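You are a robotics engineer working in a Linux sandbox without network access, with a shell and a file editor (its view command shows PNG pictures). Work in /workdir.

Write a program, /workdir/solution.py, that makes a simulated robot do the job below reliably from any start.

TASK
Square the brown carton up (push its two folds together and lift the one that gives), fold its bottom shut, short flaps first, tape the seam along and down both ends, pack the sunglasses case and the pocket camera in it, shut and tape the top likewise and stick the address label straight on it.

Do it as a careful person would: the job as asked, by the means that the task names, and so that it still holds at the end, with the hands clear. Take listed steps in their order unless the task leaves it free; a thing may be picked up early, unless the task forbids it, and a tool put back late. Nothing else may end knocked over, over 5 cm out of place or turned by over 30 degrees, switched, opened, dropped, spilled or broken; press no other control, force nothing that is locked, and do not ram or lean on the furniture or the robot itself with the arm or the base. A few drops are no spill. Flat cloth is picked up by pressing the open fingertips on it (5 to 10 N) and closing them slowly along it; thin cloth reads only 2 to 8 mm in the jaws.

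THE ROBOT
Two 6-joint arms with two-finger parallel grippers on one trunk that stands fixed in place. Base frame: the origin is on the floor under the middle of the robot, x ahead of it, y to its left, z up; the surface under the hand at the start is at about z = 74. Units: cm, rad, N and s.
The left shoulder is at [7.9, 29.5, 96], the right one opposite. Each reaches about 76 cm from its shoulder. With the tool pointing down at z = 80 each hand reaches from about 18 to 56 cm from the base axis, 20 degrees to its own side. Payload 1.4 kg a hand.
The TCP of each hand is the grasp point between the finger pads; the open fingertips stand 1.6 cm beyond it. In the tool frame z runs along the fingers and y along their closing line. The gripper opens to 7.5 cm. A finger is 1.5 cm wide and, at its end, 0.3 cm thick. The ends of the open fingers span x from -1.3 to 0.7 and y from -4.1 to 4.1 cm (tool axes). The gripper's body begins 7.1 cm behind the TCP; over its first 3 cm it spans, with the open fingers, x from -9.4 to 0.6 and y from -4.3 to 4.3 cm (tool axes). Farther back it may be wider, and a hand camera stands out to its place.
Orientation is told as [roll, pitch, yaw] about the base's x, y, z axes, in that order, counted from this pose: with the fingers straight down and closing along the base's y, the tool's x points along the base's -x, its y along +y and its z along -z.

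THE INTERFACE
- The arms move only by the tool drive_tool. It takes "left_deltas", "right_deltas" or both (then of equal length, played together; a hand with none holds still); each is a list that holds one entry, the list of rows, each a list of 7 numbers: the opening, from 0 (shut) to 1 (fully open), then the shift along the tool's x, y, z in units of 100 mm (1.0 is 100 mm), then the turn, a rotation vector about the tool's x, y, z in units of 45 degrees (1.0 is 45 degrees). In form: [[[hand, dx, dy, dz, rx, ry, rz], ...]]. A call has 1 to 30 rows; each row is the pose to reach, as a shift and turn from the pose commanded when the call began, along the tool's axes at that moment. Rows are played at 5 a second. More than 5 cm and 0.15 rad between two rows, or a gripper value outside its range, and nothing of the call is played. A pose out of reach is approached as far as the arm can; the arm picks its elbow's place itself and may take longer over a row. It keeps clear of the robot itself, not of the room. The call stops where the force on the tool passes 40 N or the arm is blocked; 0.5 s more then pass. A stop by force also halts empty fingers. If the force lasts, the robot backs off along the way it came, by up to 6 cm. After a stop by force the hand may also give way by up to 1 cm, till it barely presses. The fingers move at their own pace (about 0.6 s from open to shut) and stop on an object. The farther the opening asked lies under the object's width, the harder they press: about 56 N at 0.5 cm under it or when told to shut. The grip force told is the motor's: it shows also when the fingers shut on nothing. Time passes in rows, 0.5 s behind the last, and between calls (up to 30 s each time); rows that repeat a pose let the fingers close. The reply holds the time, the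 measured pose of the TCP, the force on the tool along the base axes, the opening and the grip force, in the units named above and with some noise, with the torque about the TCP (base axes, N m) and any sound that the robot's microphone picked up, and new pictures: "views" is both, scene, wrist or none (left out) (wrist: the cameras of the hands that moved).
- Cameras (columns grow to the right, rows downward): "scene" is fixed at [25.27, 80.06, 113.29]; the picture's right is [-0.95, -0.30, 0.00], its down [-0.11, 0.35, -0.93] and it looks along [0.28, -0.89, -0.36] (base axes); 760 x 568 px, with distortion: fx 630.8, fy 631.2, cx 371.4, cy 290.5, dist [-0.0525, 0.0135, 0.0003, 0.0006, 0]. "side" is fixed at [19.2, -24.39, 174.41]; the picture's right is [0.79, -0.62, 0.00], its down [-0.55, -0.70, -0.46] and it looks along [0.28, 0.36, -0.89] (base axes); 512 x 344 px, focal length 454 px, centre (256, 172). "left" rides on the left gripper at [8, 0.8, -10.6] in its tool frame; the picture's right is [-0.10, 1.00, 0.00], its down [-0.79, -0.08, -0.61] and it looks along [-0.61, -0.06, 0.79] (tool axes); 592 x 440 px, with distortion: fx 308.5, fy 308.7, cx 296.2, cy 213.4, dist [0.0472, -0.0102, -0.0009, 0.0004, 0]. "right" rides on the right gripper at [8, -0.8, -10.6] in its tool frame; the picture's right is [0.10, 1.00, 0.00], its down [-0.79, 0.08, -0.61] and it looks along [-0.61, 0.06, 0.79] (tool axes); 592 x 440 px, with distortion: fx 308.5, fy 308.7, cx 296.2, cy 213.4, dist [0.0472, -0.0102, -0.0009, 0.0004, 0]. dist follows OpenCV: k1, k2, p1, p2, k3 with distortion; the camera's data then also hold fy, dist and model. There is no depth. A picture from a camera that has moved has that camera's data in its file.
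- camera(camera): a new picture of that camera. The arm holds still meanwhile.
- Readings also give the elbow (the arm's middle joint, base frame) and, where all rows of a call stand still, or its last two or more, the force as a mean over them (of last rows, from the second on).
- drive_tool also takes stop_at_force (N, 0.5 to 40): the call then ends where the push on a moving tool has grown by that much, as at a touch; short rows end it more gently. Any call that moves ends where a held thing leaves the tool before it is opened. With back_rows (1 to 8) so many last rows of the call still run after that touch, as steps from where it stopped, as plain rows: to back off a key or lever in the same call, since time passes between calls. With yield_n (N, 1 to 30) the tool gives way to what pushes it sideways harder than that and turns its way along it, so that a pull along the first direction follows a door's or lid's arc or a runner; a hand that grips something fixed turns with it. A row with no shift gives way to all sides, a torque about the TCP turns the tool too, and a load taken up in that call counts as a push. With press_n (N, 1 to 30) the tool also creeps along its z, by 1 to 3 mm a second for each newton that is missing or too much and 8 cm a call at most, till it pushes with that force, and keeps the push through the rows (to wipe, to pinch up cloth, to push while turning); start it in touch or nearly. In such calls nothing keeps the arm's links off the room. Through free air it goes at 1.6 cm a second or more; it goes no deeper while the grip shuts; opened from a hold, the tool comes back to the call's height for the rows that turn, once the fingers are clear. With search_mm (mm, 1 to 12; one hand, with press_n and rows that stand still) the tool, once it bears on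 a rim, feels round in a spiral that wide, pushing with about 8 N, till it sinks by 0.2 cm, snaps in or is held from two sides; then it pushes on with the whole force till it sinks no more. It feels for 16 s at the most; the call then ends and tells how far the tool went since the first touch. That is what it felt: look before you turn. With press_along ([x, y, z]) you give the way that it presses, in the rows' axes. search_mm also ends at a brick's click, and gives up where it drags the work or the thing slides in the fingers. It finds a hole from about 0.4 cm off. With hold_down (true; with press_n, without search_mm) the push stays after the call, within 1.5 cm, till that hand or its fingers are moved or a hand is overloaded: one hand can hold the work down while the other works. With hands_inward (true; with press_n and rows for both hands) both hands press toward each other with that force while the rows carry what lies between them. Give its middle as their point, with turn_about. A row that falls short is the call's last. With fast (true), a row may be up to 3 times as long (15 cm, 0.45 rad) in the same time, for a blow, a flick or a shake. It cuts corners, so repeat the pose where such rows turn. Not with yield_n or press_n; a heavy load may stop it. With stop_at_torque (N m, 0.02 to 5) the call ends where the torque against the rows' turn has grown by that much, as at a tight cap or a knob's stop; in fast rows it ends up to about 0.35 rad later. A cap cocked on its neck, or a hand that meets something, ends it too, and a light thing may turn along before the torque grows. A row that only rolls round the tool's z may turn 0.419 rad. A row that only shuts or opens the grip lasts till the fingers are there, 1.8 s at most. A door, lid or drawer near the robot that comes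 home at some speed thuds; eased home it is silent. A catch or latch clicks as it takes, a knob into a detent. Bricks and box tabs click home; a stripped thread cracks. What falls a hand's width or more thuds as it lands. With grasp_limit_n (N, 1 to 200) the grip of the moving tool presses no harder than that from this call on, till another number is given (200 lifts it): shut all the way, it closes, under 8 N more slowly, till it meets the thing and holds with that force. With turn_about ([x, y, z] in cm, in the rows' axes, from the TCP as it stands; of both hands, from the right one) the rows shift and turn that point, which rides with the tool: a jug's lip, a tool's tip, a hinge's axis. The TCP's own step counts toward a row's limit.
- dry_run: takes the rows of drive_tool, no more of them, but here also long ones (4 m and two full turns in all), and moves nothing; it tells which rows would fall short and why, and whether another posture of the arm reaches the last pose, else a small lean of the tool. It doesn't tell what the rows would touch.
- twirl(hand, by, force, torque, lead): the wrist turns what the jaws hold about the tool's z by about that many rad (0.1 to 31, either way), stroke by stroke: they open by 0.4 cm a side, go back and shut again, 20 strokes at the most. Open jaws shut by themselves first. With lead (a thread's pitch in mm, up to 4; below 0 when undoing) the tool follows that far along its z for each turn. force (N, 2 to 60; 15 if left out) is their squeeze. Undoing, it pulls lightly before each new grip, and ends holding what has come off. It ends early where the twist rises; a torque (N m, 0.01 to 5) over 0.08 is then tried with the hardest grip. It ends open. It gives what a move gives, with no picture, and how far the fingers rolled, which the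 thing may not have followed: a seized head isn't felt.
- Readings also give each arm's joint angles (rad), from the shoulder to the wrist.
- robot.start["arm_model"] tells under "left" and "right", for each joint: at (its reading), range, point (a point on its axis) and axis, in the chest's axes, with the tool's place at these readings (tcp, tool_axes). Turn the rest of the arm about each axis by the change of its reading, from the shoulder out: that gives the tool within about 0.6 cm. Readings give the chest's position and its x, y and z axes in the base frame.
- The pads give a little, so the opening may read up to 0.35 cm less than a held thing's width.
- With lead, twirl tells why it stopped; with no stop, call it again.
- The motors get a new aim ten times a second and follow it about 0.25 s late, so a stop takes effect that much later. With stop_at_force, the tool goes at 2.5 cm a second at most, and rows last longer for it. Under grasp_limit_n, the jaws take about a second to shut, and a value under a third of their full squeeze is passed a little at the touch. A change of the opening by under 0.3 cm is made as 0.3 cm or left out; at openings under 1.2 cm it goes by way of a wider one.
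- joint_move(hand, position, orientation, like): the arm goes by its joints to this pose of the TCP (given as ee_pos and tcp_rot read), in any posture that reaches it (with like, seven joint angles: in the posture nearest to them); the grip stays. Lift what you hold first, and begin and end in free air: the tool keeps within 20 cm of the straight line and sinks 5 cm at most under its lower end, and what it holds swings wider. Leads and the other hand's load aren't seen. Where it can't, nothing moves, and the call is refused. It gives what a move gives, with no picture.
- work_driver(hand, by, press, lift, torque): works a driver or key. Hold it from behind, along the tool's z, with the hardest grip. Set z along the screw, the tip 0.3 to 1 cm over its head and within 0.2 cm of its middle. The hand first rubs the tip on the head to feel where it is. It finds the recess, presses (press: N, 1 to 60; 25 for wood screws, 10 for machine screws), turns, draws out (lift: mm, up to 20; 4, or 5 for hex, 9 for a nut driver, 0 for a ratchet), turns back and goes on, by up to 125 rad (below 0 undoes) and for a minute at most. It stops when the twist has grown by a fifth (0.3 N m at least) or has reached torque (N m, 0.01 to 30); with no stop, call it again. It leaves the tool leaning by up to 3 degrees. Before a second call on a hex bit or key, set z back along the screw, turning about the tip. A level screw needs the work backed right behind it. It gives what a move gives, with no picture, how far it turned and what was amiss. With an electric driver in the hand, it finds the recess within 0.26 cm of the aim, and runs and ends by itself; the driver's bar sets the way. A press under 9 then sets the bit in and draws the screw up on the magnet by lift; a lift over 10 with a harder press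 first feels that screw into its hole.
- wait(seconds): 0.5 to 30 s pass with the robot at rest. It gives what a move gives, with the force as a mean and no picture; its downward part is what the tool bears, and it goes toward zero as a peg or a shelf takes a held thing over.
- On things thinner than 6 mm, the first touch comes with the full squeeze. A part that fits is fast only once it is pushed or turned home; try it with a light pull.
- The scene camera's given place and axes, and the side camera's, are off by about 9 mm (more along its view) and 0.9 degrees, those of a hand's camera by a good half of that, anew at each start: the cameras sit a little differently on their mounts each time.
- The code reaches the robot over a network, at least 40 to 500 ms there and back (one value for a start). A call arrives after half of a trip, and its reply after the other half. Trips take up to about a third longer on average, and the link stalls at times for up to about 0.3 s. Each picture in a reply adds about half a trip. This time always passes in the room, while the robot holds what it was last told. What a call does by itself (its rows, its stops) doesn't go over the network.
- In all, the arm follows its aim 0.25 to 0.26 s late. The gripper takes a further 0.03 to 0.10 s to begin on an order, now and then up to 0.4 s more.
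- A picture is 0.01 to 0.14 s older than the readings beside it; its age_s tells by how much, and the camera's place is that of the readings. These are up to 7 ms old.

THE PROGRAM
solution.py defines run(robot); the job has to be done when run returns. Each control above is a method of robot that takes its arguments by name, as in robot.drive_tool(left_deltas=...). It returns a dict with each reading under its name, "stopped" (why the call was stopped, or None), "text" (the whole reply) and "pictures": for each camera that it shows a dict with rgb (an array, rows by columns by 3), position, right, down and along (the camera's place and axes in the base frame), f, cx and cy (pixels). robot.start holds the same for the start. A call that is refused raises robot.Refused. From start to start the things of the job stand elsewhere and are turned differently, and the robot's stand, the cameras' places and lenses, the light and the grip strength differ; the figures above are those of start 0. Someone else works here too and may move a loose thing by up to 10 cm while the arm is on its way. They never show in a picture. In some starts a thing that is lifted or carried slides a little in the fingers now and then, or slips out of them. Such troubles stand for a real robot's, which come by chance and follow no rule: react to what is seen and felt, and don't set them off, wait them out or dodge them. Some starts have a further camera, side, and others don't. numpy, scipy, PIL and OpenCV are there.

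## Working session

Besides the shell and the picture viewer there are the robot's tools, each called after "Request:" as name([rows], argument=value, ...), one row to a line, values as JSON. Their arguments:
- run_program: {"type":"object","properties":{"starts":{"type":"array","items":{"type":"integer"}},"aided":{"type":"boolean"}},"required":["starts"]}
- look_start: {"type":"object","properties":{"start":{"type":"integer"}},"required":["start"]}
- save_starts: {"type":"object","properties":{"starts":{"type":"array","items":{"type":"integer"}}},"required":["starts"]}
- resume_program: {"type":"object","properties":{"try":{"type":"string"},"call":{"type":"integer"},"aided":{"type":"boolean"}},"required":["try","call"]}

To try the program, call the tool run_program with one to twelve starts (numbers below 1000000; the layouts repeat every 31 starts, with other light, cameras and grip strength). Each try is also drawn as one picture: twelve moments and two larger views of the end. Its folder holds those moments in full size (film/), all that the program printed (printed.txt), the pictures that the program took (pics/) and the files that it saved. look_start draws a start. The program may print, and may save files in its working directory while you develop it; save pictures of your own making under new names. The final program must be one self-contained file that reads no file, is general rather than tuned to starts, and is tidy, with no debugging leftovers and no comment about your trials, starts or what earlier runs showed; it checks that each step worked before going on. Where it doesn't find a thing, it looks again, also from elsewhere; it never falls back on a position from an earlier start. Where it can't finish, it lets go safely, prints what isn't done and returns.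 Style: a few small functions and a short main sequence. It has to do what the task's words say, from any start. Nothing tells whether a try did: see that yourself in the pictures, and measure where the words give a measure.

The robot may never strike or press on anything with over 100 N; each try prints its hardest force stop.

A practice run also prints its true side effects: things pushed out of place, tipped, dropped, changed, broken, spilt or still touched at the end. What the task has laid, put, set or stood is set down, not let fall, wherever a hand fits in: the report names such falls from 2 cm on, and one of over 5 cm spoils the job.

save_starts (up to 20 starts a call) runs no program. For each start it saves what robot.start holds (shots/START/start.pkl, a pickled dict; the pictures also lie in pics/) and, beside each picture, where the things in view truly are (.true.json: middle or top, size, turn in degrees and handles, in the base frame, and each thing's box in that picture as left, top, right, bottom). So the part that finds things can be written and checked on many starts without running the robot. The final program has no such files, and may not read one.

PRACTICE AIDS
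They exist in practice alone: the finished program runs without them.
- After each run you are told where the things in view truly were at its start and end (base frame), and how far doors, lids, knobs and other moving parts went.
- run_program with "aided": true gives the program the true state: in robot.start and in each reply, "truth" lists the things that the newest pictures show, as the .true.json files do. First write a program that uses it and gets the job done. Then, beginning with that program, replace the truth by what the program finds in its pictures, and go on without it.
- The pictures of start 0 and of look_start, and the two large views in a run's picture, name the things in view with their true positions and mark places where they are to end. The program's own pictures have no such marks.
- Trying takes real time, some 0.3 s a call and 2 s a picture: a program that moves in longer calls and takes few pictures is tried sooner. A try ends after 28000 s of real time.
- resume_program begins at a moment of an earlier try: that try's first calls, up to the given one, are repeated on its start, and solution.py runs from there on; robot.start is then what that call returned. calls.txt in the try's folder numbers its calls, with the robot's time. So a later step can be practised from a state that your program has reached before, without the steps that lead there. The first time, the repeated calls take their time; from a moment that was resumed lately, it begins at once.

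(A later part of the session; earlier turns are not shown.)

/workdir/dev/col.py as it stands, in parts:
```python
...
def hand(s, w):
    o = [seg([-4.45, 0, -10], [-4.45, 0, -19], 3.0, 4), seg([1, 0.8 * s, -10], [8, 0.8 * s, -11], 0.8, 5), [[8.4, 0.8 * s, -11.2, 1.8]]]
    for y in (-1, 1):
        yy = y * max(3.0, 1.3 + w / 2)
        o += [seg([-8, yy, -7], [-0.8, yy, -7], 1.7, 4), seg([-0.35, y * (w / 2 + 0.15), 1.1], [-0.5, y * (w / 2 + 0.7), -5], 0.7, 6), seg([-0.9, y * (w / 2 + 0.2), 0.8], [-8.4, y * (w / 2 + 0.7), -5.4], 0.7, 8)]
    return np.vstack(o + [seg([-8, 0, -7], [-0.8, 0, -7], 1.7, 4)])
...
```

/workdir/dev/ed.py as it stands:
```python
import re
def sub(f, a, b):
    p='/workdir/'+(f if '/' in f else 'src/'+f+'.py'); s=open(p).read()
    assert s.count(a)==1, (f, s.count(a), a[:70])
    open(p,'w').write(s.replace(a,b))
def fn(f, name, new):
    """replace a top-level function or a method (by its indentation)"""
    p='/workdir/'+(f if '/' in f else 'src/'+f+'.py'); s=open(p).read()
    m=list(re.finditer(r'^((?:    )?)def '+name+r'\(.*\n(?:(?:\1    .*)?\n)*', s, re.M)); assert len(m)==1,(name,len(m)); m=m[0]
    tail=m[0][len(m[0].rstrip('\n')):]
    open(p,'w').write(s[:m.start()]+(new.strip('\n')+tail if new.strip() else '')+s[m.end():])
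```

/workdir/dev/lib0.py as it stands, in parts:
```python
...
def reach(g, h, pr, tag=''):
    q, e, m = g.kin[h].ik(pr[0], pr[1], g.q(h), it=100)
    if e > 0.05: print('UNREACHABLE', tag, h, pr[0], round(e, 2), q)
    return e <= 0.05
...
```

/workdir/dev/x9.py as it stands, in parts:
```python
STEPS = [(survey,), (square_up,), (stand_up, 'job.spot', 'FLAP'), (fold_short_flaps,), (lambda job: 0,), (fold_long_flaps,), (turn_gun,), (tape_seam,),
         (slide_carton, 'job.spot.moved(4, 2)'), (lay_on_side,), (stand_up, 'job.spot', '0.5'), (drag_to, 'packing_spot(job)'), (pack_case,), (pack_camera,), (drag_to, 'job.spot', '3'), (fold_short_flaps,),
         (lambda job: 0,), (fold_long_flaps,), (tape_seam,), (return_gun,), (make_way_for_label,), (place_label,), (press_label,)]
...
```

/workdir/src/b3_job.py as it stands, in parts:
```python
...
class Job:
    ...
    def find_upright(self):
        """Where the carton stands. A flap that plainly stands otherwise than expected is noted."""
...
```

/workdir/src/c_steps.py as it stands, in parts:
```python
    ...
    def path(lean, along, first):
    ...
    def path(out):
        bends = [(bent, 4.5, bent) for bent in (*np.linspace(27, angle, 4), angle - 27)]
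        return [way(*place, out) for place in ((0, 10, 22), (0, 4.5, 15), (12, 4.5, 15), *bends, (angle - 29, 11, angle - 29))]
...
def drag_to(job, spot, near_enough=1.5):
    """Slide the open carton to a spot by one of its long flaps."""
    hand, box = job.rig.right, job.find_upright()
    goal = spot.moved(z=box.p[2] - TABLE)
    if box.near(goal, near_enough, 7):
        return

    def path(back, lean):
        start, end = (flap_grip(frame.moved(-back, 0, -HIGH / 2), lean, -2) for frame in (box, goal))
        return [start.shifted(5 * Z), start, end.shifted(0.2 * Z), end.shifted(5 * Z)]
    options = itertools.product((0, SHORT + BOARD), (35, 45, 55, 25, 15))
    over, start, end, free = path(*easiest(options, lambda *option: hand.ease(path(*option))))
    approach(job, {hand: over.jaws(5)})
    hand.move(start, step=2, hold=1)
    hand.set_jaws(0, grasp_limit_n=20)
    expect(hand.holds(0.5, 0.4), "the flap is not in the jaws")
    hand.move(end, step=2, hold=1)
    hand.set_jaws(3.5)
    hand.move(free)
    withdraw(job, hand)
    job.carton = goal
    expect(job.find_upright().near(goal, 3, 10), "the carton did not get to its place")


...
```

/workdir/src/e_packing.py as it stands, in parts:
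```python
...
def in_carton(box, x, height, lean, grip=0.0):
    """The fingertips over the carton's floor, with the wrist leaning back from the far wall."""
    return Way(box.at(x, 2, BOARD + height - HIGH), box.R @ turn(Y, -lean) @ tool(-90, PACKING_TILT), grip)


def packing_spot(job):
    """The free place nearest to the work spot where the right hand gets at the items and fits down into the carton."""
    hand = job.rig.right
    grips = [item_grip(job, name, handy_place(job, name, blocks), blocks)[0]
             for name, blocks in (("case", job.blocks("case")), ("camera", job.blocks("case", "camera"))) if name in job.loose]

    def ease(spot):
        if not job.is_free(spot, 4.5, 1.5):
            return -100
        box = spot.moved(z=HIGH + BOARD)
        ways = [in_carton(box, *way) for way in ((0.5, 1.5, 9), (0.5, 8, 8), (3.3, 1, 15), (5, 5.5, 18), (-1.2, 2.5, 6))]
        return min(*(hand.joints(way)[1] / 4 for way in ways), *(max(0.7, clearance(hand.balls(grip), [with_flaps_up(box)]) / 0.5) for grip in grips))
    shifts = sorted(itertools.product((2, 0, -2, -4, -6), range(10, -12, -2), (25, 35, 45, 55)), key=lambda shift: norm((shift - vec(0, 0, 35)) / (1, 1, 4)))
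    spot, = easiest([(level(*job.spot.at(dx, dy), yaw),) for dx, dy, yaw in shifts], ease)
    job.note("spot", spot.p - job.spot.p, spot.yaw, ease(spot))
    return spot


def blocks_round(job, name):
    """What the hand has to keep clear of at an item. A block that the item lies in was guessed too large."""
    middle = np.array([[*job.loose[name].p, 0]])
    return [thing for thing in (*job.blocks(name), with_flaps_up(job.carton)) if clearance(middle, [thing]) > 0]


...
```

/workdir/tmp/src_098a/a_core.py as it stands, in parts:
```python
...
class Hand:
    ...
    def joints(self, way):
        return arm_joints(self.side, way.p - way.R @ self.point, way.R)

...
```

```bash
cd /workdir; cat > tmp/e.py <<'E'
import sys; sys.path.insert(0,'dev')
from ed import *
sub('e_packing','''def packing_spot(job):''','''def ease_inside(hand, box):
    """How well the carton's floor is in the hand's reach."""
    places = ((0.5, 1.5, 9), (0.5, 8, 8), (3.3, 1, 15), (5, 5.5, 18), (-1.2, 2.5, 6))
    return min(hand.joints(in_carton(box, *place))[1] for place in places) / 4


def packing_spot(job):''')
sub('e_packing','''        ways = [in_carton(box, *way) for way in ((0.5, 1.5, 9), (0.5, 8, 8), (3.3, 1, 15), (5, 5.5, 18), (-1.2, 2.5, 6))]
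        return min(*(hand.joints(way)[1] / 4 for way in ways), *(max''','''        return min(ease_inside(hand, box), *(max''')
sub('e_packing','''def blocks_round(job, name):''','''def carton_in_reach(job):
    """Where the carton stands. If it has shifted so that the hand no longer gets into it, it is brought back first."""
    if ease_inside(job.rig.right, job.find_upright()) < 0.4:
        drag_to(job, packing_spot(job))
    return job.carton


def blocks_round(job, name):''')
sub('e_packing','''    hand, box = job.rig.right, job.find_upright()
    grip, width''','''    hand, box = job.rig.right, carton_in_reach(job)
    grip, width''')
sub('e_packing','''    hand, box = job.rig.right, job.find_upright()
    over, *ways = way_into_carton''','''    hand, box = job.rig.right, carton_in_reach(job)
    over, *ways = way_into_carton''')
E
python3 tmp/e.py; cat src/f_label.py; ls runs/106_start506/pics | grep png | tail -16 | tr '\n' ' '; cat runs/106_start506/printed.txt; ls runs/102_start444/pics | grep png | tail -16 | tr '\n' ' '
```

```text
# ---------------------------------------------------------------- the label

OFF_SEAM = 2.3    # from the seam to the label's middle
CARRYING_HEIGHT = 100


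class Pinch(NamedTuple):
    """How the jaws hold the label's end: turned from end-on toward a side, and sloping along it and across it."""
    turned: float
    roll: float
    pitch: float
    twist: float

    @property
    def point(self):
        return vec(-np.interp(abs(self.turned), (15, 75, 90, 105), (4.4, 4.9, 4.95, 5.45)), -2 * sind(self.turned), 0)

    def way(self, label):
        return Way(label.at(*self.point) + 0.1 * Z, label.R @ turn(Y, self.pitch) @ tool(self.turned, 90 - self.twist, self.roll), 0)

    def reaching(self, label):
        """The open jaws before the label, and round its end."""
        way = self.way(label).shifted(-0.3 * Z).jaws(3.2)
        return way.shifted(-3.5 * way.R[:, 2] * (1, 1, 0)), way

    def hanging(self, way):
        """The label as it hangs from the jaws."""
        R = way.R @ tool(self.turned, 90, self.roll).T
        return Frame(way.p + R @ (BENDS_AT * X - self.point), R @ turn(Y, SAG)).moved(-BENDS_AT)

    def resting_on(self, label):
        """The shut jaws, as high as their slope lifts the end of a label that lies flat."""
        way = self.way(label)
        held = self.hanging(way)
        return way.shifted((label.p[2] - min(held.at(BENDS_AT, y)[2] for y in (-LABEL_WIDTH / 2, LABEL_WIDTH / 2))) * Z)


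def pinches_in_reach(job, label):
    """The hands and pinches that get at the label on its feeder, those first that bend it least, and how easily they do."""
    def ease(hand, pinch):
        before, way = pinch.reaching(label)
        reach = min(hand.joints(w)[1] for w in (before, way, way.shifted(3 * Z))) / 6
        return min(reach, clearance(hand.balls(way), job.blocks("label")) / 0.3, clearance(hand.balls(before), [DECK, TABLE_TOP]))

    def awkwardness(option):
        hand, pinch = option
        return np.degrees(np.arccos(abs(pinch.way(label).R[2, 1]))) + abs(pinch.turned) / 2 + 20 * (hand.side > 0)
    pinches = itertools.starmap(Pinch, itertools.product(np.linspace(-105, 105, 29), (-90, 90), (15, 25), (0, 8, 16)))
    options = [(*option, ease(*option)) for option in sorted(itertools.product(job.rig.hands, pinches), key=awkwardness)]
    enough = min(0.5, max(option[2] for option in options))
    return [option for option in options if option[2] >= enough]


def label_plan(pinches, label, box):
    """The hand and pinch to take the label with, its goal on the carton, the pinch there, and how easy all that is."""
    carton = [(box.moved(z=-HIGH / 2 - 0.3), CARTON)]

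    @functools.cache
    def laying(hand, turned, roll):
        def ease(goal, pinch):
            way = pinch.resting_on(goal)
            return min(hand.joints(way.shifted(8 * Z))[1] / 8, hand.ease([way], carton) / 0.7, 1.5 - pinch.twist / 40)
        goals = [Frame(box.at(x, 0, 0.45), box.R @ turn(Z, -90 * hand.side)) for x in (OFF_SEAM, -OFF_SEAM)]
        option = easiest([(goal, Pinch(turned, roll, pitch, twist)) for twist in (0, 10, 20, 30) for pitch in (25, 35, 15) for goal in goals], ease)
        return *option, ease(*option)

    def ease(hand, pinch, at_feeder):
        arm = np.vstack([part(way) for way in pinch.reaching(label) for part in (hand.balls, hand.forearm)])
        return min(at_feeder, clearance(arm, carton) / 1.5, laying(hand, *pinch[:2])[2])
    hand, pinch, at_feeder = easiest(pinches, ease)
    return hand, pinch, *laying(hand, *pinch[:2])[:2], ease(hand, pinch, at_feeder)


def make_way_for_label(job):
    """Slide the carton aside if it stands in the way of the arm that has to fetch the label."""
    box, pinches = job.find_upright(), pinches_in_reach(job, job.feeder)

    def ease(place):
        if place is box:
            return label_plan(pinches, job.feeder, box)[-1] / 0.6
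        if not (job.is_free(place.moved(z=TABLE - place.p[2]), 10, 2.5) and place.p[0] < job.leaflet.p[0] - 18):
            return -100
        sliding_hand = np.array([[*place.at(0, -LONG / 2 - 4, -HIGH / 2), 4]])
        return min(label_plan(pinches, job.feeder, place)[-1] / 1.1, clearance(sliding_hand, job.feeder_blocks()) / 3.5)
    shifts = sorted(itertools.product((0, 3, 6, 9), range(0, 25, 4), (0, 20, 40, 55)), key=lambda shift: norm(vec(*shift) / (1, 1, 4)))
    place, = easiest([(box,)] + [(Frame(box.p + (dx, dy, 0), box.R).turned(angle),) for dx, dy, angle in shifts[1:]], ease)
    job.note("way", place.p - box.p, place.yaw, ease(place))
    if place is not box:
        slide_carton(job, place)


def take_label(job, hand, pinch, label):
    """Pinch the label's end and lift it. Where the jaws catch on the feeder, try further out."""
    for place in (label.moved(-out) for out in (0, 0.4, 0.8)):
        (before, way), shut = pinch.reaching(place), pinch.resting_on(place)
        approach(job, {hand: before}, 96)
        hand.settle(before)
        hand.move(way, step=1, hold=1, steer=0.5)
        job.snap(hand.name)
        job.note("at label", job.lab())
        hand.move(shut.jaws(0), step=0.5, hold=4, grasp_limit_n=20)
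        job.note("pinched", job.lab())
        if hand.miss()[2] < 1.4 and hand.holds(0, 0.4):
            hand.move(shut.shifted(3 * Z), above(hand, shut, CARRYING_HEIGHT), step=1.5)
            job.note("lifted", job.lab())
            return
        hand.move(way, way, before, step=0.7)
    raise Trouble("the jaws caught on the label feeder")


def facing_way(hand, thing, clear_of):
    """A pose whose camera looks at a flat thing as squarely as the arm allows."""
    way = functools.partial(viewing_way, thing.p)

    def ease(*option):
        return min(hand.ease([way(*option)]), gap_between(hand.balls(way(*option)), clear_of) / 5, way(*option).p[2] - 96)
    options = itertools.product(range(0, 360, 20), (30, 42, 54), (36, 30))
    return way(*easiest(sorted(options, key=lambda option: tool(*option[:2])[:, 2] @ thing.R[:, 2]), ease))


def carrying_ways(hand, start, end):
    """Ways that keep the label high over everything, also while the wrist swings round."""
    end = above(hand, end, CARRYING_HEIGHT)
    return [above(hand, hand.between(start, end, share, by_joints=True), CARRYING_HEIGHT) for share in np.arange(1, 6) / 6] + [end]


def lay_label(job, hand, pinch, goal):
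    """Line the hanging label up by the other hand's camera, set its far end down, and lower the rest."""
    hover = pinch.way(goal)
    hover = hover.shifted((goal.p[2] + 3 - corners_of(label_parts(pinch.hanging(hover)))[:, 2].min()) * Z)
    hand.bias = ZERO
    hand.move(*carrying_ways(hand, hand.way, hover), by_joints=True)
    hand.settle(hover)
    job.rig.travel({hand.other: facing_way(hand.other, pinch.hanging(hover), hand.balls(hover))})
    label = job.find_hanging_label(hand.other, pinch.hanging(hover))
    lies_at = heading(label.R @ turn(Y, -SAG) @ X) + max(0, pinch.turned) / 17    # as its held end does, but for a swing about the pinched corner
    straighten = turn(Z, goal.yaw - lies_at)
    from_bend = straighten @ (hover.p - label.at(BENDS_AT)) + LABEL_WIDTH / 2 * abs(label.R[2, 1]) * Z
    ways = [Way(goal.at(LABEL_LENGTH / 2) + (BENDS_AT - LABEL_LENGTH / 2) * goal.R @ turn(Y, slope) @ X + from_bend, straighten @ hover.R)
            for slope in np.linspace(pinch.pitch + SAG, 1, 5)]
    job.note("hanging", job.lab(), heading(straighten[:, 0]))
    hand.settle(ways[0].shifted(2 * Z))
    job.label = goal
    for way in ways:
        hand.move(way, step=1, hold=1, steer=0.5)
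        job.note("lay", job.lab())


def dab(hand, way):
    hand.move(way.shifted(2 * Z), hold=1, steer=0.8)
    hand.move(way.shifted(-0.8 * Z), way.pushing(-7 * Z), step=0.7, hold=3)


def dabbing_ways(hand, point):
    outward = heading(point - shoulder(hand.side))
    return [(hand, Way(point, tool(outward + aside, lean), 0)) for lean in (20, 35, 50) for aside in (0, 30, -30, 60, -60)]


def let_go_of_label(job, holder, goal):
    """Pin the label's far end with the other hand, and take the jaws off it."""
    point = goal.at(3) + 2 * holder.way.R[:, 2] @ goal.R[:, 1] * goal.R[:, 1]
    leaving = holder.way.shifted(-3 * unit(holder.way.R[:, 2] * (1, 1, 0))).jaws(1.2)
    away = [(above(holder, leaving.shifted(-share * (4 * leaving.R[:, 2] + 5 * goal.R[:, 0])), 97),) for share in (1, 0.5, 0)]

    def ease(hand, way):
        return min(gap_between(hand.balls(way), holder.balls(holder.way)) / 3, hand.ease([way, way.shifted(4 * Z)]))
    hand, way = easiest(dabbing_ways(holder.other, point), ease)
    job.rig.travel({hand: above(hand, way.shifted(-8 * way.R[:, 2]), 96)})
    dab(hand, way)
    job.note("pressed", job.lab())
    holder.set_jaws(1.2)
    holder.move(leaving, step=0.7, hold=1)
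    job.note("let go", job.lab())
    holder.move(*easiest(away, lambda way: holder.ease([way])))
    job.rig.travel({holder: rest_way(holder, 15)})
    holder.aside = True
    hand.move(way.shifted(2 * Z))
    withdraw(job, hand)


def place_label(job):
    if job.label is None:
        label, box = job.find_label_on_feeder(), job.find_upright()
        hand, taking, goal, laying, _ = label_plan(pinches_in_reach(job, label), label, box)
        job.note("plan", hand.name, *taking, _, *laying[2:], round(box.local(goal.p)[0]))
        take_label(job, hand, taking, label)
        lay_label(job, hand, laying, goal)
        let_go_of_label(job, hand, goal)


def press_label(job):
    """Press the label on all over, and see that it sits straight."""
    points = [job.label.at(along, across) for along, across in itertools.product((3.8, 0, -3.8), (-2.2, 2.2))]
    options = [option for hand in job.rig.hands for option in dabbing_ways(hand, job.label.p)]
    hand, way = easiest(sorted(options, key=lambda option: option[1].R[2, 2].round(2)),
                        lambda hand, way: hand.ease([way._replace(p=point + 2 * Z) for point in points]))
    approach(job, {hand: way._replace(p=points[0] + 2 * Z)}, 96)
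    for point in points:
        dab(hand, way._replace(p=point))
        hand.move(way._replace(p=point + 2 * Z))
    job.note("dabbed", job.lab())
    withdraw(job, hand)
    box = job.find_upright()
    job.label = job.find("label", label_parts, job.label, job.rig.hands, span=4)[0]
    expect(abs(wrap(job.label.yaw - box.yaw, 90)) < 10 and norm(job.label.p - box.p) < 5, "the label does not sit straight on the carton")
842_left.png 846_left.png 855_right.png 887_right.png 938_left.png 939_right.png 942_right.png 947_left.png 951_left.png 966_left.png 969_left.png 970_right.png 973_right.png 976_left.png 977_right.png 992_left.png The carton is packed, taped and labelled.
859_left.png 863_left.png 873_right.png 906_right.png 958_left.png 959_right.png 962_right.png 967_left.png 971_left.png 984_left.png 987_left.png 988_right.png 991_right.png 994_right.png 998_left.png 999_right.png 
```

```bash
cd /workdir; dev/pm 106_start506 0.8 4 969-1100; grep -l "" runs/*/out.txt | sed 's/.*runs.//; s/.out.txt//' | awk -F_start '{ if ($2%31==10) print }' | tail -5
```

```text
10
074_start41
075_start41
077_start72
078_start103
081_start103
```

View /workdir/tmp/m.png

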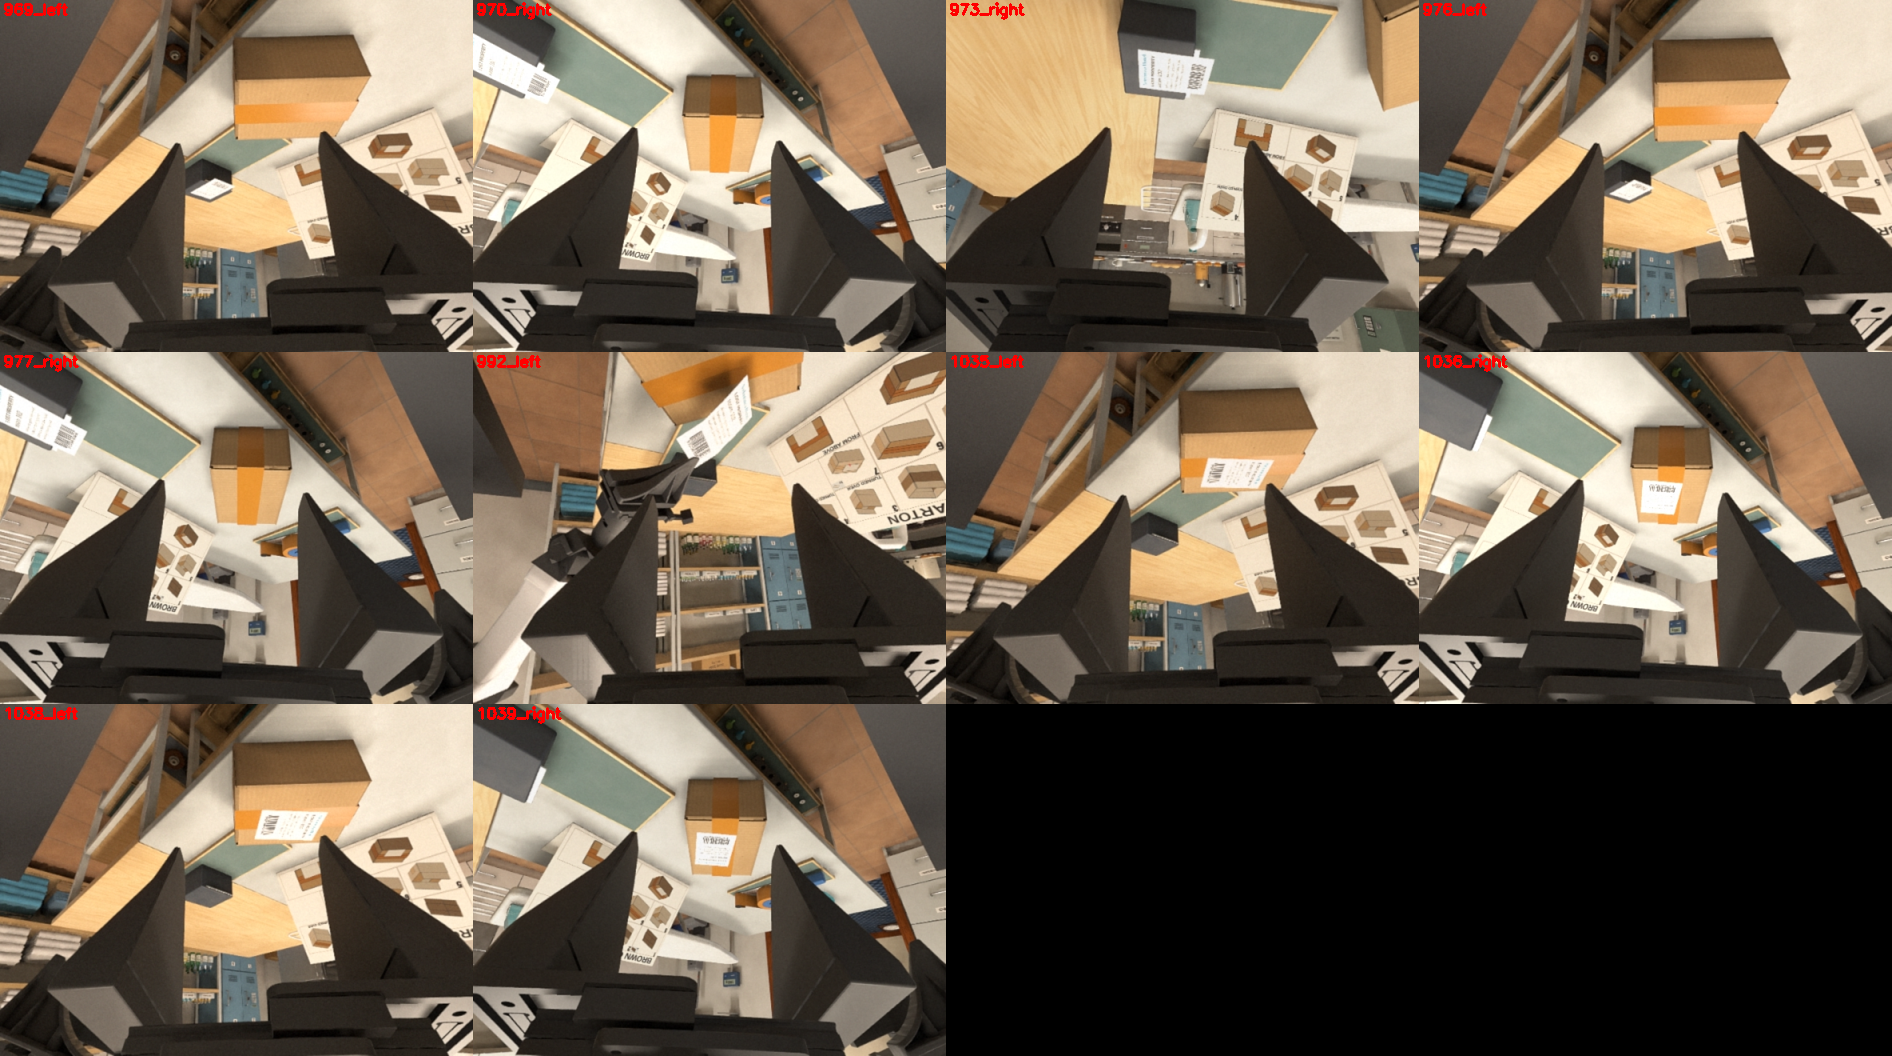

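```bash
cd /workdir; cat dev/labs.py; grep -n "def lab" -A10 dev/harness.py; grep -h "plan\|hanging\|\] lay\|dabbed\|seen label\|let go\|lifted" runs/081_start103/out.txt | tail -14 | cut -c1-200; ls runs/*/out.txt | sed 's/runs.//; s/_.*//' | uniq -c | tail -22 | tr '\n' ' '
```

```text
import glob,re,sys
rows=[]
for d in sorted(sum((glob.glob(f'/workdir/runs/{p}*') for p in sys.argv[1:]),[])):
    try: s=open(d+'/out.txt').read()
    except: continue
    p=re.findall(r'plan (\w+) (\S+) (\S+) (\S+) (\S+) \S+ (\S+) (\S+) (\S+)',s); h=re.findall(r'\] hanging \[.*?\] y(\S+) t(\S+) \[.*?\] (\S+)',s); e=re.findall(r'dabbed \[.*?\] y(\S+) .*C\[.*?\]y(-?\d+)',s)
    sh=re.findall(r'seen hanging \[.*?\] \S+ (\[.*?\] q\d+)',s); sl=re.findall(r'seen label .*\](\S+)',s); sc=re.findall(r'seen carton .*\](\S+)\n.*plan',s)
    if p and h and e:
        err=(float(e[-1][0])-float(e[-1][1])+45)%90-45; st=float(h[-1][2])
        rows.append((p[-1][0][0],float(p[-1][1]),f"{d.split('/')[-1].replace('start',''):8} {' '.join(p[-1]):30} t{h[-1][1]} str{st:5.1f} err{err:3.0f} raw{err-st:5.1f} {sh[-1]} {sl[0]} {sc[-1:]}"))
for r in sorted(rows): print(r[2])
81:    def lab(s):
82-        t = s.rig.T.get('address label'); return f"{t['centre']} y{t['yaw']} t{t['tilt']} {t.get('foot_top_z')}" if t else ''
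83-    def snap(s, *names):
84-        for c in names: s.rig.call('camera', camera=c)
85-def run(robot):
86-    job = TrueJob(robot)
87-    try: experiment(job)
88-    except Exception: print(' | '.join(traceback.format_exc().split('\n')[-7:][::-1]))
89-def step(job, f, *a):
90-    f(job, *a); job.note('== ' + f.__name__)
      3 067       1 068       1 069      12 070       1 071       1 072       4 073       8 074       6 075       1 076      12 077      12 078       1 079       1 080       1 081       2 085      12 086       1 088      12 089       6 091       1 092       1 093 
```

```bash
cd /workdir; python3 dev/labs.py 07 08 09 | cut -c1-120
```

```text
077_84   left 52.5 90 15 16 25 0 -2     t40 str -5.7 err -2 raw  3.7 [-0. 1. -0. -9. 6. -1.] q75 0 ['1']
086_115  left 52.5 90 15 16 25 0 -2     t41 str -0.1 err  3 raw  3.1 [-0. 0. -0. -3. 5. -1. 15.] q48 -0 ['1']
074_55   left 60 90 15 10 25 0 -2       t41 str -6.5 err -4 raw  2.5 [-0. -0. -0. -10. 9. -0.] q55 0 ['0']
077_85   left 67.5 90 15 0 25 0 -2      t40 str -0.3 err  1 raw  1.3 [0. -0. 0. -4. -4. -3.] q59 1 ['1']
086_116  left 67.5 90 15 0 25 0 -2      t40 str  2.0 err  4 raw  2.0 [0. 0. 0. -3. -2. -3. 13.] q71 1 ['1']
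086_117  left 67.5 90 25 16 35 0 -2     t49 str  6.5 err  3 raw -3.5 [-1. 2. -0. 1. -5. -6. 14.] q61 0 ['0']
077_67   left 82.5 90 25 16 25 10 2     t44 str -2.1 err  3 raw  5.1 [-0. -0. 0. 1. 0. -2.] q57 1 ['1']
086_129  left 82.5 90 25 16 25 10 2     t44 str  3.0 err  6 raw  3.0 [0. 0. 0. 0. 2. -2. 12.] q55 0 ['1']
077_87   left 90 90 15 16 25 20 2       t47 str -7.3 err -1 raw  6.3 [-0. -0. 0. -1. -5. -2.] q66 1 ['1']
086_118  left 90 90 25 16 25 20 2       t47 str -0.3 err  7 raw  7.3 [-0. -0. 0. -1. -2. -1. 11.] q70 1 ['1']
091_149  left 90 90 25 16 25 20 2       t47 str -4.6 err  2 raw  6.6 [-0. 0. 0. -0. -1. -1. 12.] q73 0 ['1']
091_180  left 90 90 15 16 25 20 2       t46 str -3.6 err  2 raw  5.6 [0. -0. 1. -1. -1. -2. 11.] q68 0 ['1']
086_124  left 97.5 90 15 16 25 20 2     t44 str  0.3 err  5 raw  4.7 [0. -0. 0. -1. -1. -1. 15.] q71 1 ['2']
078_93   right -105 -90 15 16 25 10 -2  t41 str  8.8 err  9 raw  0.2 [1. -1. 1. 7. 0. -0. 16.] q82 1 ['4']
079_93   right -105 -90 15 16 25 10 -2  t41 str -1.6 err -1 raw  0.6 [1. -1. 0. 5. 1. 3. 11.] q82 1 ['1']
091_155  right -105 -90 15 16 15 10 -2  t33 str  0.1 err  0 raw -0.1 [1. -0. 0. 8. 1. 2. 16.] q84 1 ['1']
077_71   right -97.5 -90 15 16 25 10 -2 t42 str  1.8 err  8 raw  6.2 [-2. -0. 0. 6. -6. 7.] q45 1 ['2']
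078_102  right -97.5 -90 15 16 25 10 -2 t41 str -3.5 err 10 raw 13.5 [1. 1. 0. 6. 4. 14. 13.] q69 1 ['3']
080_102  right -97.5 -90 15 16 25 10 -2 t42 str -4.3 err  0 raw  4.3 [1. 0. 0. 4. 2. 5. 14.] q71 1 ['3']
086_133  right -97.5 -90 15 16 25 10 -2 t42 str -5.4 err -1 raw  4.4 [1. -0. 0. 6. 3. 6. 15.] q84 1 ['1']
078_111  right -22.5 -90 15 0 25 0 2    t39 str -1.2 err  1 raw  2.2 [0. 0. 0. -1. 2. 0. 12.] q62 -1 ['1']
089_142  right -22.5 -90 15 0 25 0 2    t39 str -0.8 err  1 raw  1.8 [0. 0. 0. -1. 1. 0. 13.] q70 -1 ['1']
089_144  right -15 90 15 0 25 0 -2      t39 str  0.2 err  0 raw -0.2 [-1. 0. 0. -1. 1. -0. 12.] q71 0 ['0']
077_78   right -7.5 -90 15 0 25 0 2     t39 str  0.7 err  1 raw  0.3 [0. -0. 0. 1. 0. 0.] q39 0 ['1']
089_140  right -7.5 -90 15 0 25 0 2     t39 str -0.9 err  1 raw  1.9 [-0. 0. 0. -3. 1. 0. 16.] q66 -1 ['1']
074_39   right 0 -90 15 0 25 0 2        t39 str -0.8 err  0 raw  0.8 [0. 0. -0. -1. 1. -0.] q64 0 ['2']
077_75   right 0 -90 15 0 25 0 2        t39 str -0.7 err -1 raw -0.3 [1. -0. 0. -3. 5. -2.] q70 -0 ['-1']
078_100  right 0 90 15 0 25 0 2         t39 str -0.3 err  0 raw  0.3 [0. 0. -0. -2. 2. -1. 12.] q68 -0 ['0']
078_101  right 0 -90 15 0 25 0 2        t39 str -0.7 err -1 raw -0.3 [0. 0. -0. -2. 0. -0. 16.] q77 1 ['1']
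078_105  right 0 90 15 0 25 0 2         t39 str -0.7 err  0 raw  0.7 [-0. 0. -0. -2. 1. -0. 13.] q64 -0 ['0']
078_94   right 0 90 15 8 25 0 2         t39 str -0.1 err  1 raw  1.1 [0. 0. -0. -2. 2. -1. 12.] q79 -0 ['1']
078_95   right 0 -90 15 8 25 0 2        t39 str -1.2 err -1 raw  0.2 [0. 0. 0. -3. 0. -1. 12.] q68 -0 ['1']
078_96   right 0 90 15 0 25 0 2         t39 str  0.4 err -1 raw -1.4 [-1. 0. 0. -1. 3. -2. 14.] q74 1 ['-0']
078_97   right 0 -90 15 0 25 0 2        t39 str  0.4 err  1 raw  0.6 [0. 0. 0. -2. 2. -2. 13.] q79 -0 ['1']
078_99   right 0 -90 25 0 25 0 2        t40 str  0.6 err  1 raw  0.4 [-0. -0. -0. -2. 3. -2. 13.] q71 0 ['1']
086_125  right 0 90 15 8 25 0 2         t39 str  0.7 err  0 raw -0.7 [0. -0. 0. 1. 2. -0. 13.] q84 1 ['1']
086_127  right 0 90 15 0 25 0 2         t39 str -0.3 err  1 raw  1.3 [-0. 0. 1. -1. 2. -0. 14.] q79 0 ['1']
086_128  right 0 -90 15 0 25 0 2        t39 str  2.5 err  2 raw -0.5 [-0. 1. 1. -1. 3. -3. 15.] q77 0 ['1']
086_132  right 0 -90 15 0 25 0 2        t39 str  0.1 err  0 raw -0.1 [0. 1. 1. -0. 1. -0. 16.] q70 1 ['1']
089_136  right 0 90 15 0 25 0 2         t39 str  0.7 err  2 raw  1.3 [-0. -0. -0. -1. 1. -1. 17.] q70 -0 ['1']
089_137  right 0 -90 15 0 25 0 2        t39 str -0.3 err  0 raw  0.3 [0. 1. 1. -2. 2. -0. 14.] q93 -1 ['-1']
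089_138  right 0 -90 15 0 25 0 2        t39 str  1.5 err  0 raw -1.5 [-1. 0. -0. -0. 1. -1. 15.] q64 0 ['-1']
089_139  right 0 90 15 0 25 0 2         t39 str  0.4 err  1 raw  0.6 [0. 0. 0. -1. 0. -1. 12.] q62 0 ['1']
089_141  right 0 -90 15 0 25 0 2        t39 str  0.9 err  2 raw  1.1 [0. 0. 0. -2. 2. -1. 12.] q91 0 ['1']
089_143  right 0 90 15 8 25 0 2         t37 str  1.2 err -1 raw -2.2 [0. 0. 0. 0. -1. -1. 14.] q64 1 ['-1']
089_145  right 0 -90 15 0 25 0 2        t39 str  1.6 err  1 raw -0.6 [-0. 0. 0. 0. 2. -1. 15.] q84 0 ['0']
077_88   right 15 90 15 0 25 0 2        t39 str  0.5 err  1 raw  0.5 [0. -0. 0. -1. 1. -1.] q48 -0 ['1']
091_150  right 15 90 15 0 25 0 2        t39 str  0.9 err -1 raw -1.9 [-0. 0. 0. -1. 0. -2. 16.] q66 1 ['-1']
091_181  right 15 90 15 0 25 0 2        t40 str  0.4 err -1 raw -1.4 [1. -0. 0. -1. 2. -1. 16.] q67 0 ['0']
077_73   right 22.5 90 15 8 25 0 2      t39 str  0.2 err  1 raw  0.8 [0. -0. 0. -1. 2. -1.] q74 -0 ['0']
086_135  right 22.5 90 15 8 25 0 2      t39 str  0.5 err  0 raw -0.5 [0. -0. 0. -1. 1. -1. 9.] q76 -0 ['0']
```

```bash
cd /workdir; sed "s/(pack_case,), (pack_camera,)/(pack_case,), (drag_to, 'level(*packing_spot(job).p, 7)'), (pack_camera,)/" dev/x9.py > dev/x22.py; cat dev/x22.py | head -4; dev/mk x22.py; sed -n 1,80p dev/harness.py | cut -c1-200
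```

```text
STEPS = [(survey,), (square_up,), (stand_up, 'job.spot', 'FLAP'), (fold_short_flaps,), (lambda job: 0,), (fold_long_flaps,), (turn_gun,), (tape_seam,),
         (slide_carton, 'job.spot.moved(4, 2)'), (lay_on_side,), (stand_up, 'job.spot', '0.5'), (drag_to, 'packing_spot(job)'), (pack_case,), (drag_to, 'level(*packing_spot(job).p, 7)'), (pack_camera,), (drag_to, 'job.spot', '3'), (fold_short_flaps,),
         (lambda job: 0,), (fold_long_flaps,), (tape_seam,), (return_gun,), (make_way_for_label,), (place_label,), (press_label,)]
def experiment(job):

# ======== dev harness
import builtins, pickle, base64, traceback
np.set_printoptions(precision=1, suppress=True, linewidth=250)
RESUME = None
QUIET = ()
def print(*a, **k):
    s = ' '.join(' '.join(f'{x:.2f}'.rstrip('0').rstrip('.') if isinstance(x, float) else str(x) for x in a).split()).replace('[ ', '[')
    with open('out.txt', 'a') as f: builtins.print(s, file=f)
def enc(o):
    if isinstance(o, tuple) and hasattr(o, '_fields'): return ('@', type(o).__name__, [enc(x) for x in o])
    if isinstance(o, dict): return {k: enc(v) for k, v in o.items()}
    if isinstance(o, (list, tuple)): return type(o)(enc(x) for x in o)
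    return o
def dec(o):
    if isinstance(o, tuple) and len(o) == 3 and isinstance(o[0], str) and o[0] == '@': return globals()[o[1]](*[dec(x) for x in o[2]])
    if isinstance(o, dict): return {k: dec(v) for k, v in o.items()}
    if isinstance(o, (list, tuple)): return type(o)(dec(x) for x in o)
    return o
_call = Rig.call
def call(self, name, **kw):
    r = _call(self, name, **kw); self.n += 1
    self.T.update({t['name']: t for t in r.get('truth') or []}); self.fresh = {t['name'] for t in r.get('truth') or []}
    if r.get('stopped') or 'out of reach' in r['text']: print(f'[{self.n}] STOP', r.get('stopped'), [l[:150] for l in r['text'].split('\n') if 'out of reach' in l])
    if r.get('heard') and r['heard'] != 'rip': print(f'[{self.n}] heard', r['heard'])
    if 'left_ee_pos' in r: self.last = r
    if not MOCK:
        with open('replies.pkl', 'ab') as f: pickle.dump((self.n, {k: v for k, v in r.items() if k != 'pictures'}), f)
        job = self.job
        with open('state.pkl', 'ab') as f: pickle.dump((self.n, enc(dict(T=self.T, hands=[{k: v for k, v in vars(h).items() if k != 'rig'} for h in self.hands], job={k: v for k, v in vars(job).items()
    return r
Rig.call = call; Rig.n = 0; Rig.last = {}; Rig.fresh = (); Rig.T = {}; MOCK = False
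def brief(T):
    c = T.get('brown carton'); o = []
    if c: o.append(f"C{c['centre']}y{c['yaw']:.0f}t{c['tilt']}".replace(' ', ''))
    for n, t in sorted(T.items()):
        if 'now' in t and abs(t['now']) > 0.5 and n.split()[2:] not in (['back', 'wall'], ['right', 'wall']): o.append(''.join(w[0] for w in n.split()[2:]) + f"={t['now']:.0f}")
    return ' '.join(o)
def note(self, tag, *a):
    g = self.rig
    if MOCK or tag in QUIET: return
    if tag == 'roll': return print(f'[{g.n}]', *a, gunerr(g), brief(g.T).split()[0], 'RIP' * ('rip' in (g.last.get('heard') or '')))
    print(f'[{g.n}]', tag, *a, *[f"{h.name[0].upper()}{h.p}e{h.way.p - h.p}" + (f'w{h.opening}' if h.way.grip == 0 and h.opening > 0.05 else '') for h in g.hands if not (resting(h) or h.aside)], guner
def gunerr(g):
    h = g.left
    if norm(h.point) < 10 or 'blue tape gun' not in g.fresh: return ''
    return f"g{np.array(g.T['blue tape gun']['centre']) - (h.p - h.R @ GUN_AXES @ ROLLER)}"
def wall(T, k): return np.array(T['brown carton' + k]['centre'])
NAMES = {'case': 'sunglasses case', 'camera': 'pocket camera', 'label': 'address label', 'tape gun': 'blue tape gun'}
def true_frame(T, what):
    if what in NAMES: t = T[NAMES[what]]; return level(*t['centre'], t['yaw'] + 90 * (what != 'tape gun'))
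    if what == 'tray': return true_frame(T, 'case').moved(4.5)
    if what == 'lying carton': t = T['brown carton']; return level(*t['centre'], t['yaw'] + 90)
    if abs(wall(T, '')[2] - wall(T, ' back wall')[2]) > 7: return level(*(wall(T, '') + wall(T, ' back wall')) / 2, wrap(T['brown carton']['yaw'] + 90, 180))
    a, b = wall(T, ' left wall'), wall(T, ' right wall'); return level(*(a + b) / 2, wrap(heading(a - b) - 90, 180))
class TrueJob(Job):
    note = note
    def __init__(s, robot):
        pic = dict(position=[0, 0, 0], right=X, down=Y, along=Z)
        fake = type('F', (), dict(start=dict(pictures=dict(left=pic, right=pic), **{n + k: v for n in ('left', 'right') for k, v in (('_ee_pos', [30, 0, 100]), ('_tcp_rot', [0, 0, 0]), ('_gripper_widt
        Job.__init__(s, fake if RESUME else robot); s.rig.robot = robot; s.rig.job = s; s.rig.T = {t['name']: t for t in robot.start.get('truth') or []}; s.gauge = ZERO; s.done = 0
        if RESUME:
            s.rig.n, st = min(pickle.loads(base64.b64decode(RESUME)), key=lambda r: abs(r[0] - robot.start['clock']))[1]; st = dec(st); s.rig.T = {**st['T'], **s.rig.T}; vars(s).update(st['job'])
            for h, d in zip(s.rig.hands, st['hands']): vars(h).update(d)
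    def seen(s, what, frame, numbers, share, views, model):
        try:
            t = true_frame(s.rig.T, what)
            if what == 'lying carton' and not s.gauge.any(): s.gauge = frame.p - t.p
            err = f'err{(frame.p - t.p - s.gauge)[:2]}{wrap(frame.yaw - t.yaw, 180):.0f}'
        except KeyError: err = ''
        if 'seen' not in QUIET or share < 0.6: print(f'[{s.rig.n}] seen', what, frame.p[:2], round(frame.yaw), np.round(numbers) if len(numbers) else '', f'q{share * 100:.0f}', err)
        ims = []
        for v in views:
            P = model(frame, *numbers); E = v.edges(P, 3); im = v.rgb.copy()
            for p, w in zip(v.project(E.mix @ corners_of(P)), E.weight): cv2.circle(im, tuple(np.int32(np.clip(p, -999, 999) * 16).tolist()), 22, (0, 255, 0) if w > 0 else (255, 0, 0), -1, cv2.LINE_AA
            ims.append(im)
        with open('views.pkl', 'ab') as f: pickle.dump((s.rig.n, what, enc(frame), numbers, share, dict(s.rig.T), [dict(jpg=cv2.imencode('.png', v.rgb)[1], camera=enc(v.camera), focal=v.focal, centre=
        cv2.imwrite(f'seen_{s.rig.n:03}.jpg', np.hstack(ims)[:, :, ::-1])
    def where(s, name):
        t = s.rig.T.get(NAMES[name]); return f"{t['centre']}y{t['yaw']:.0f}t{t['tilt']}" if t else ''
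```

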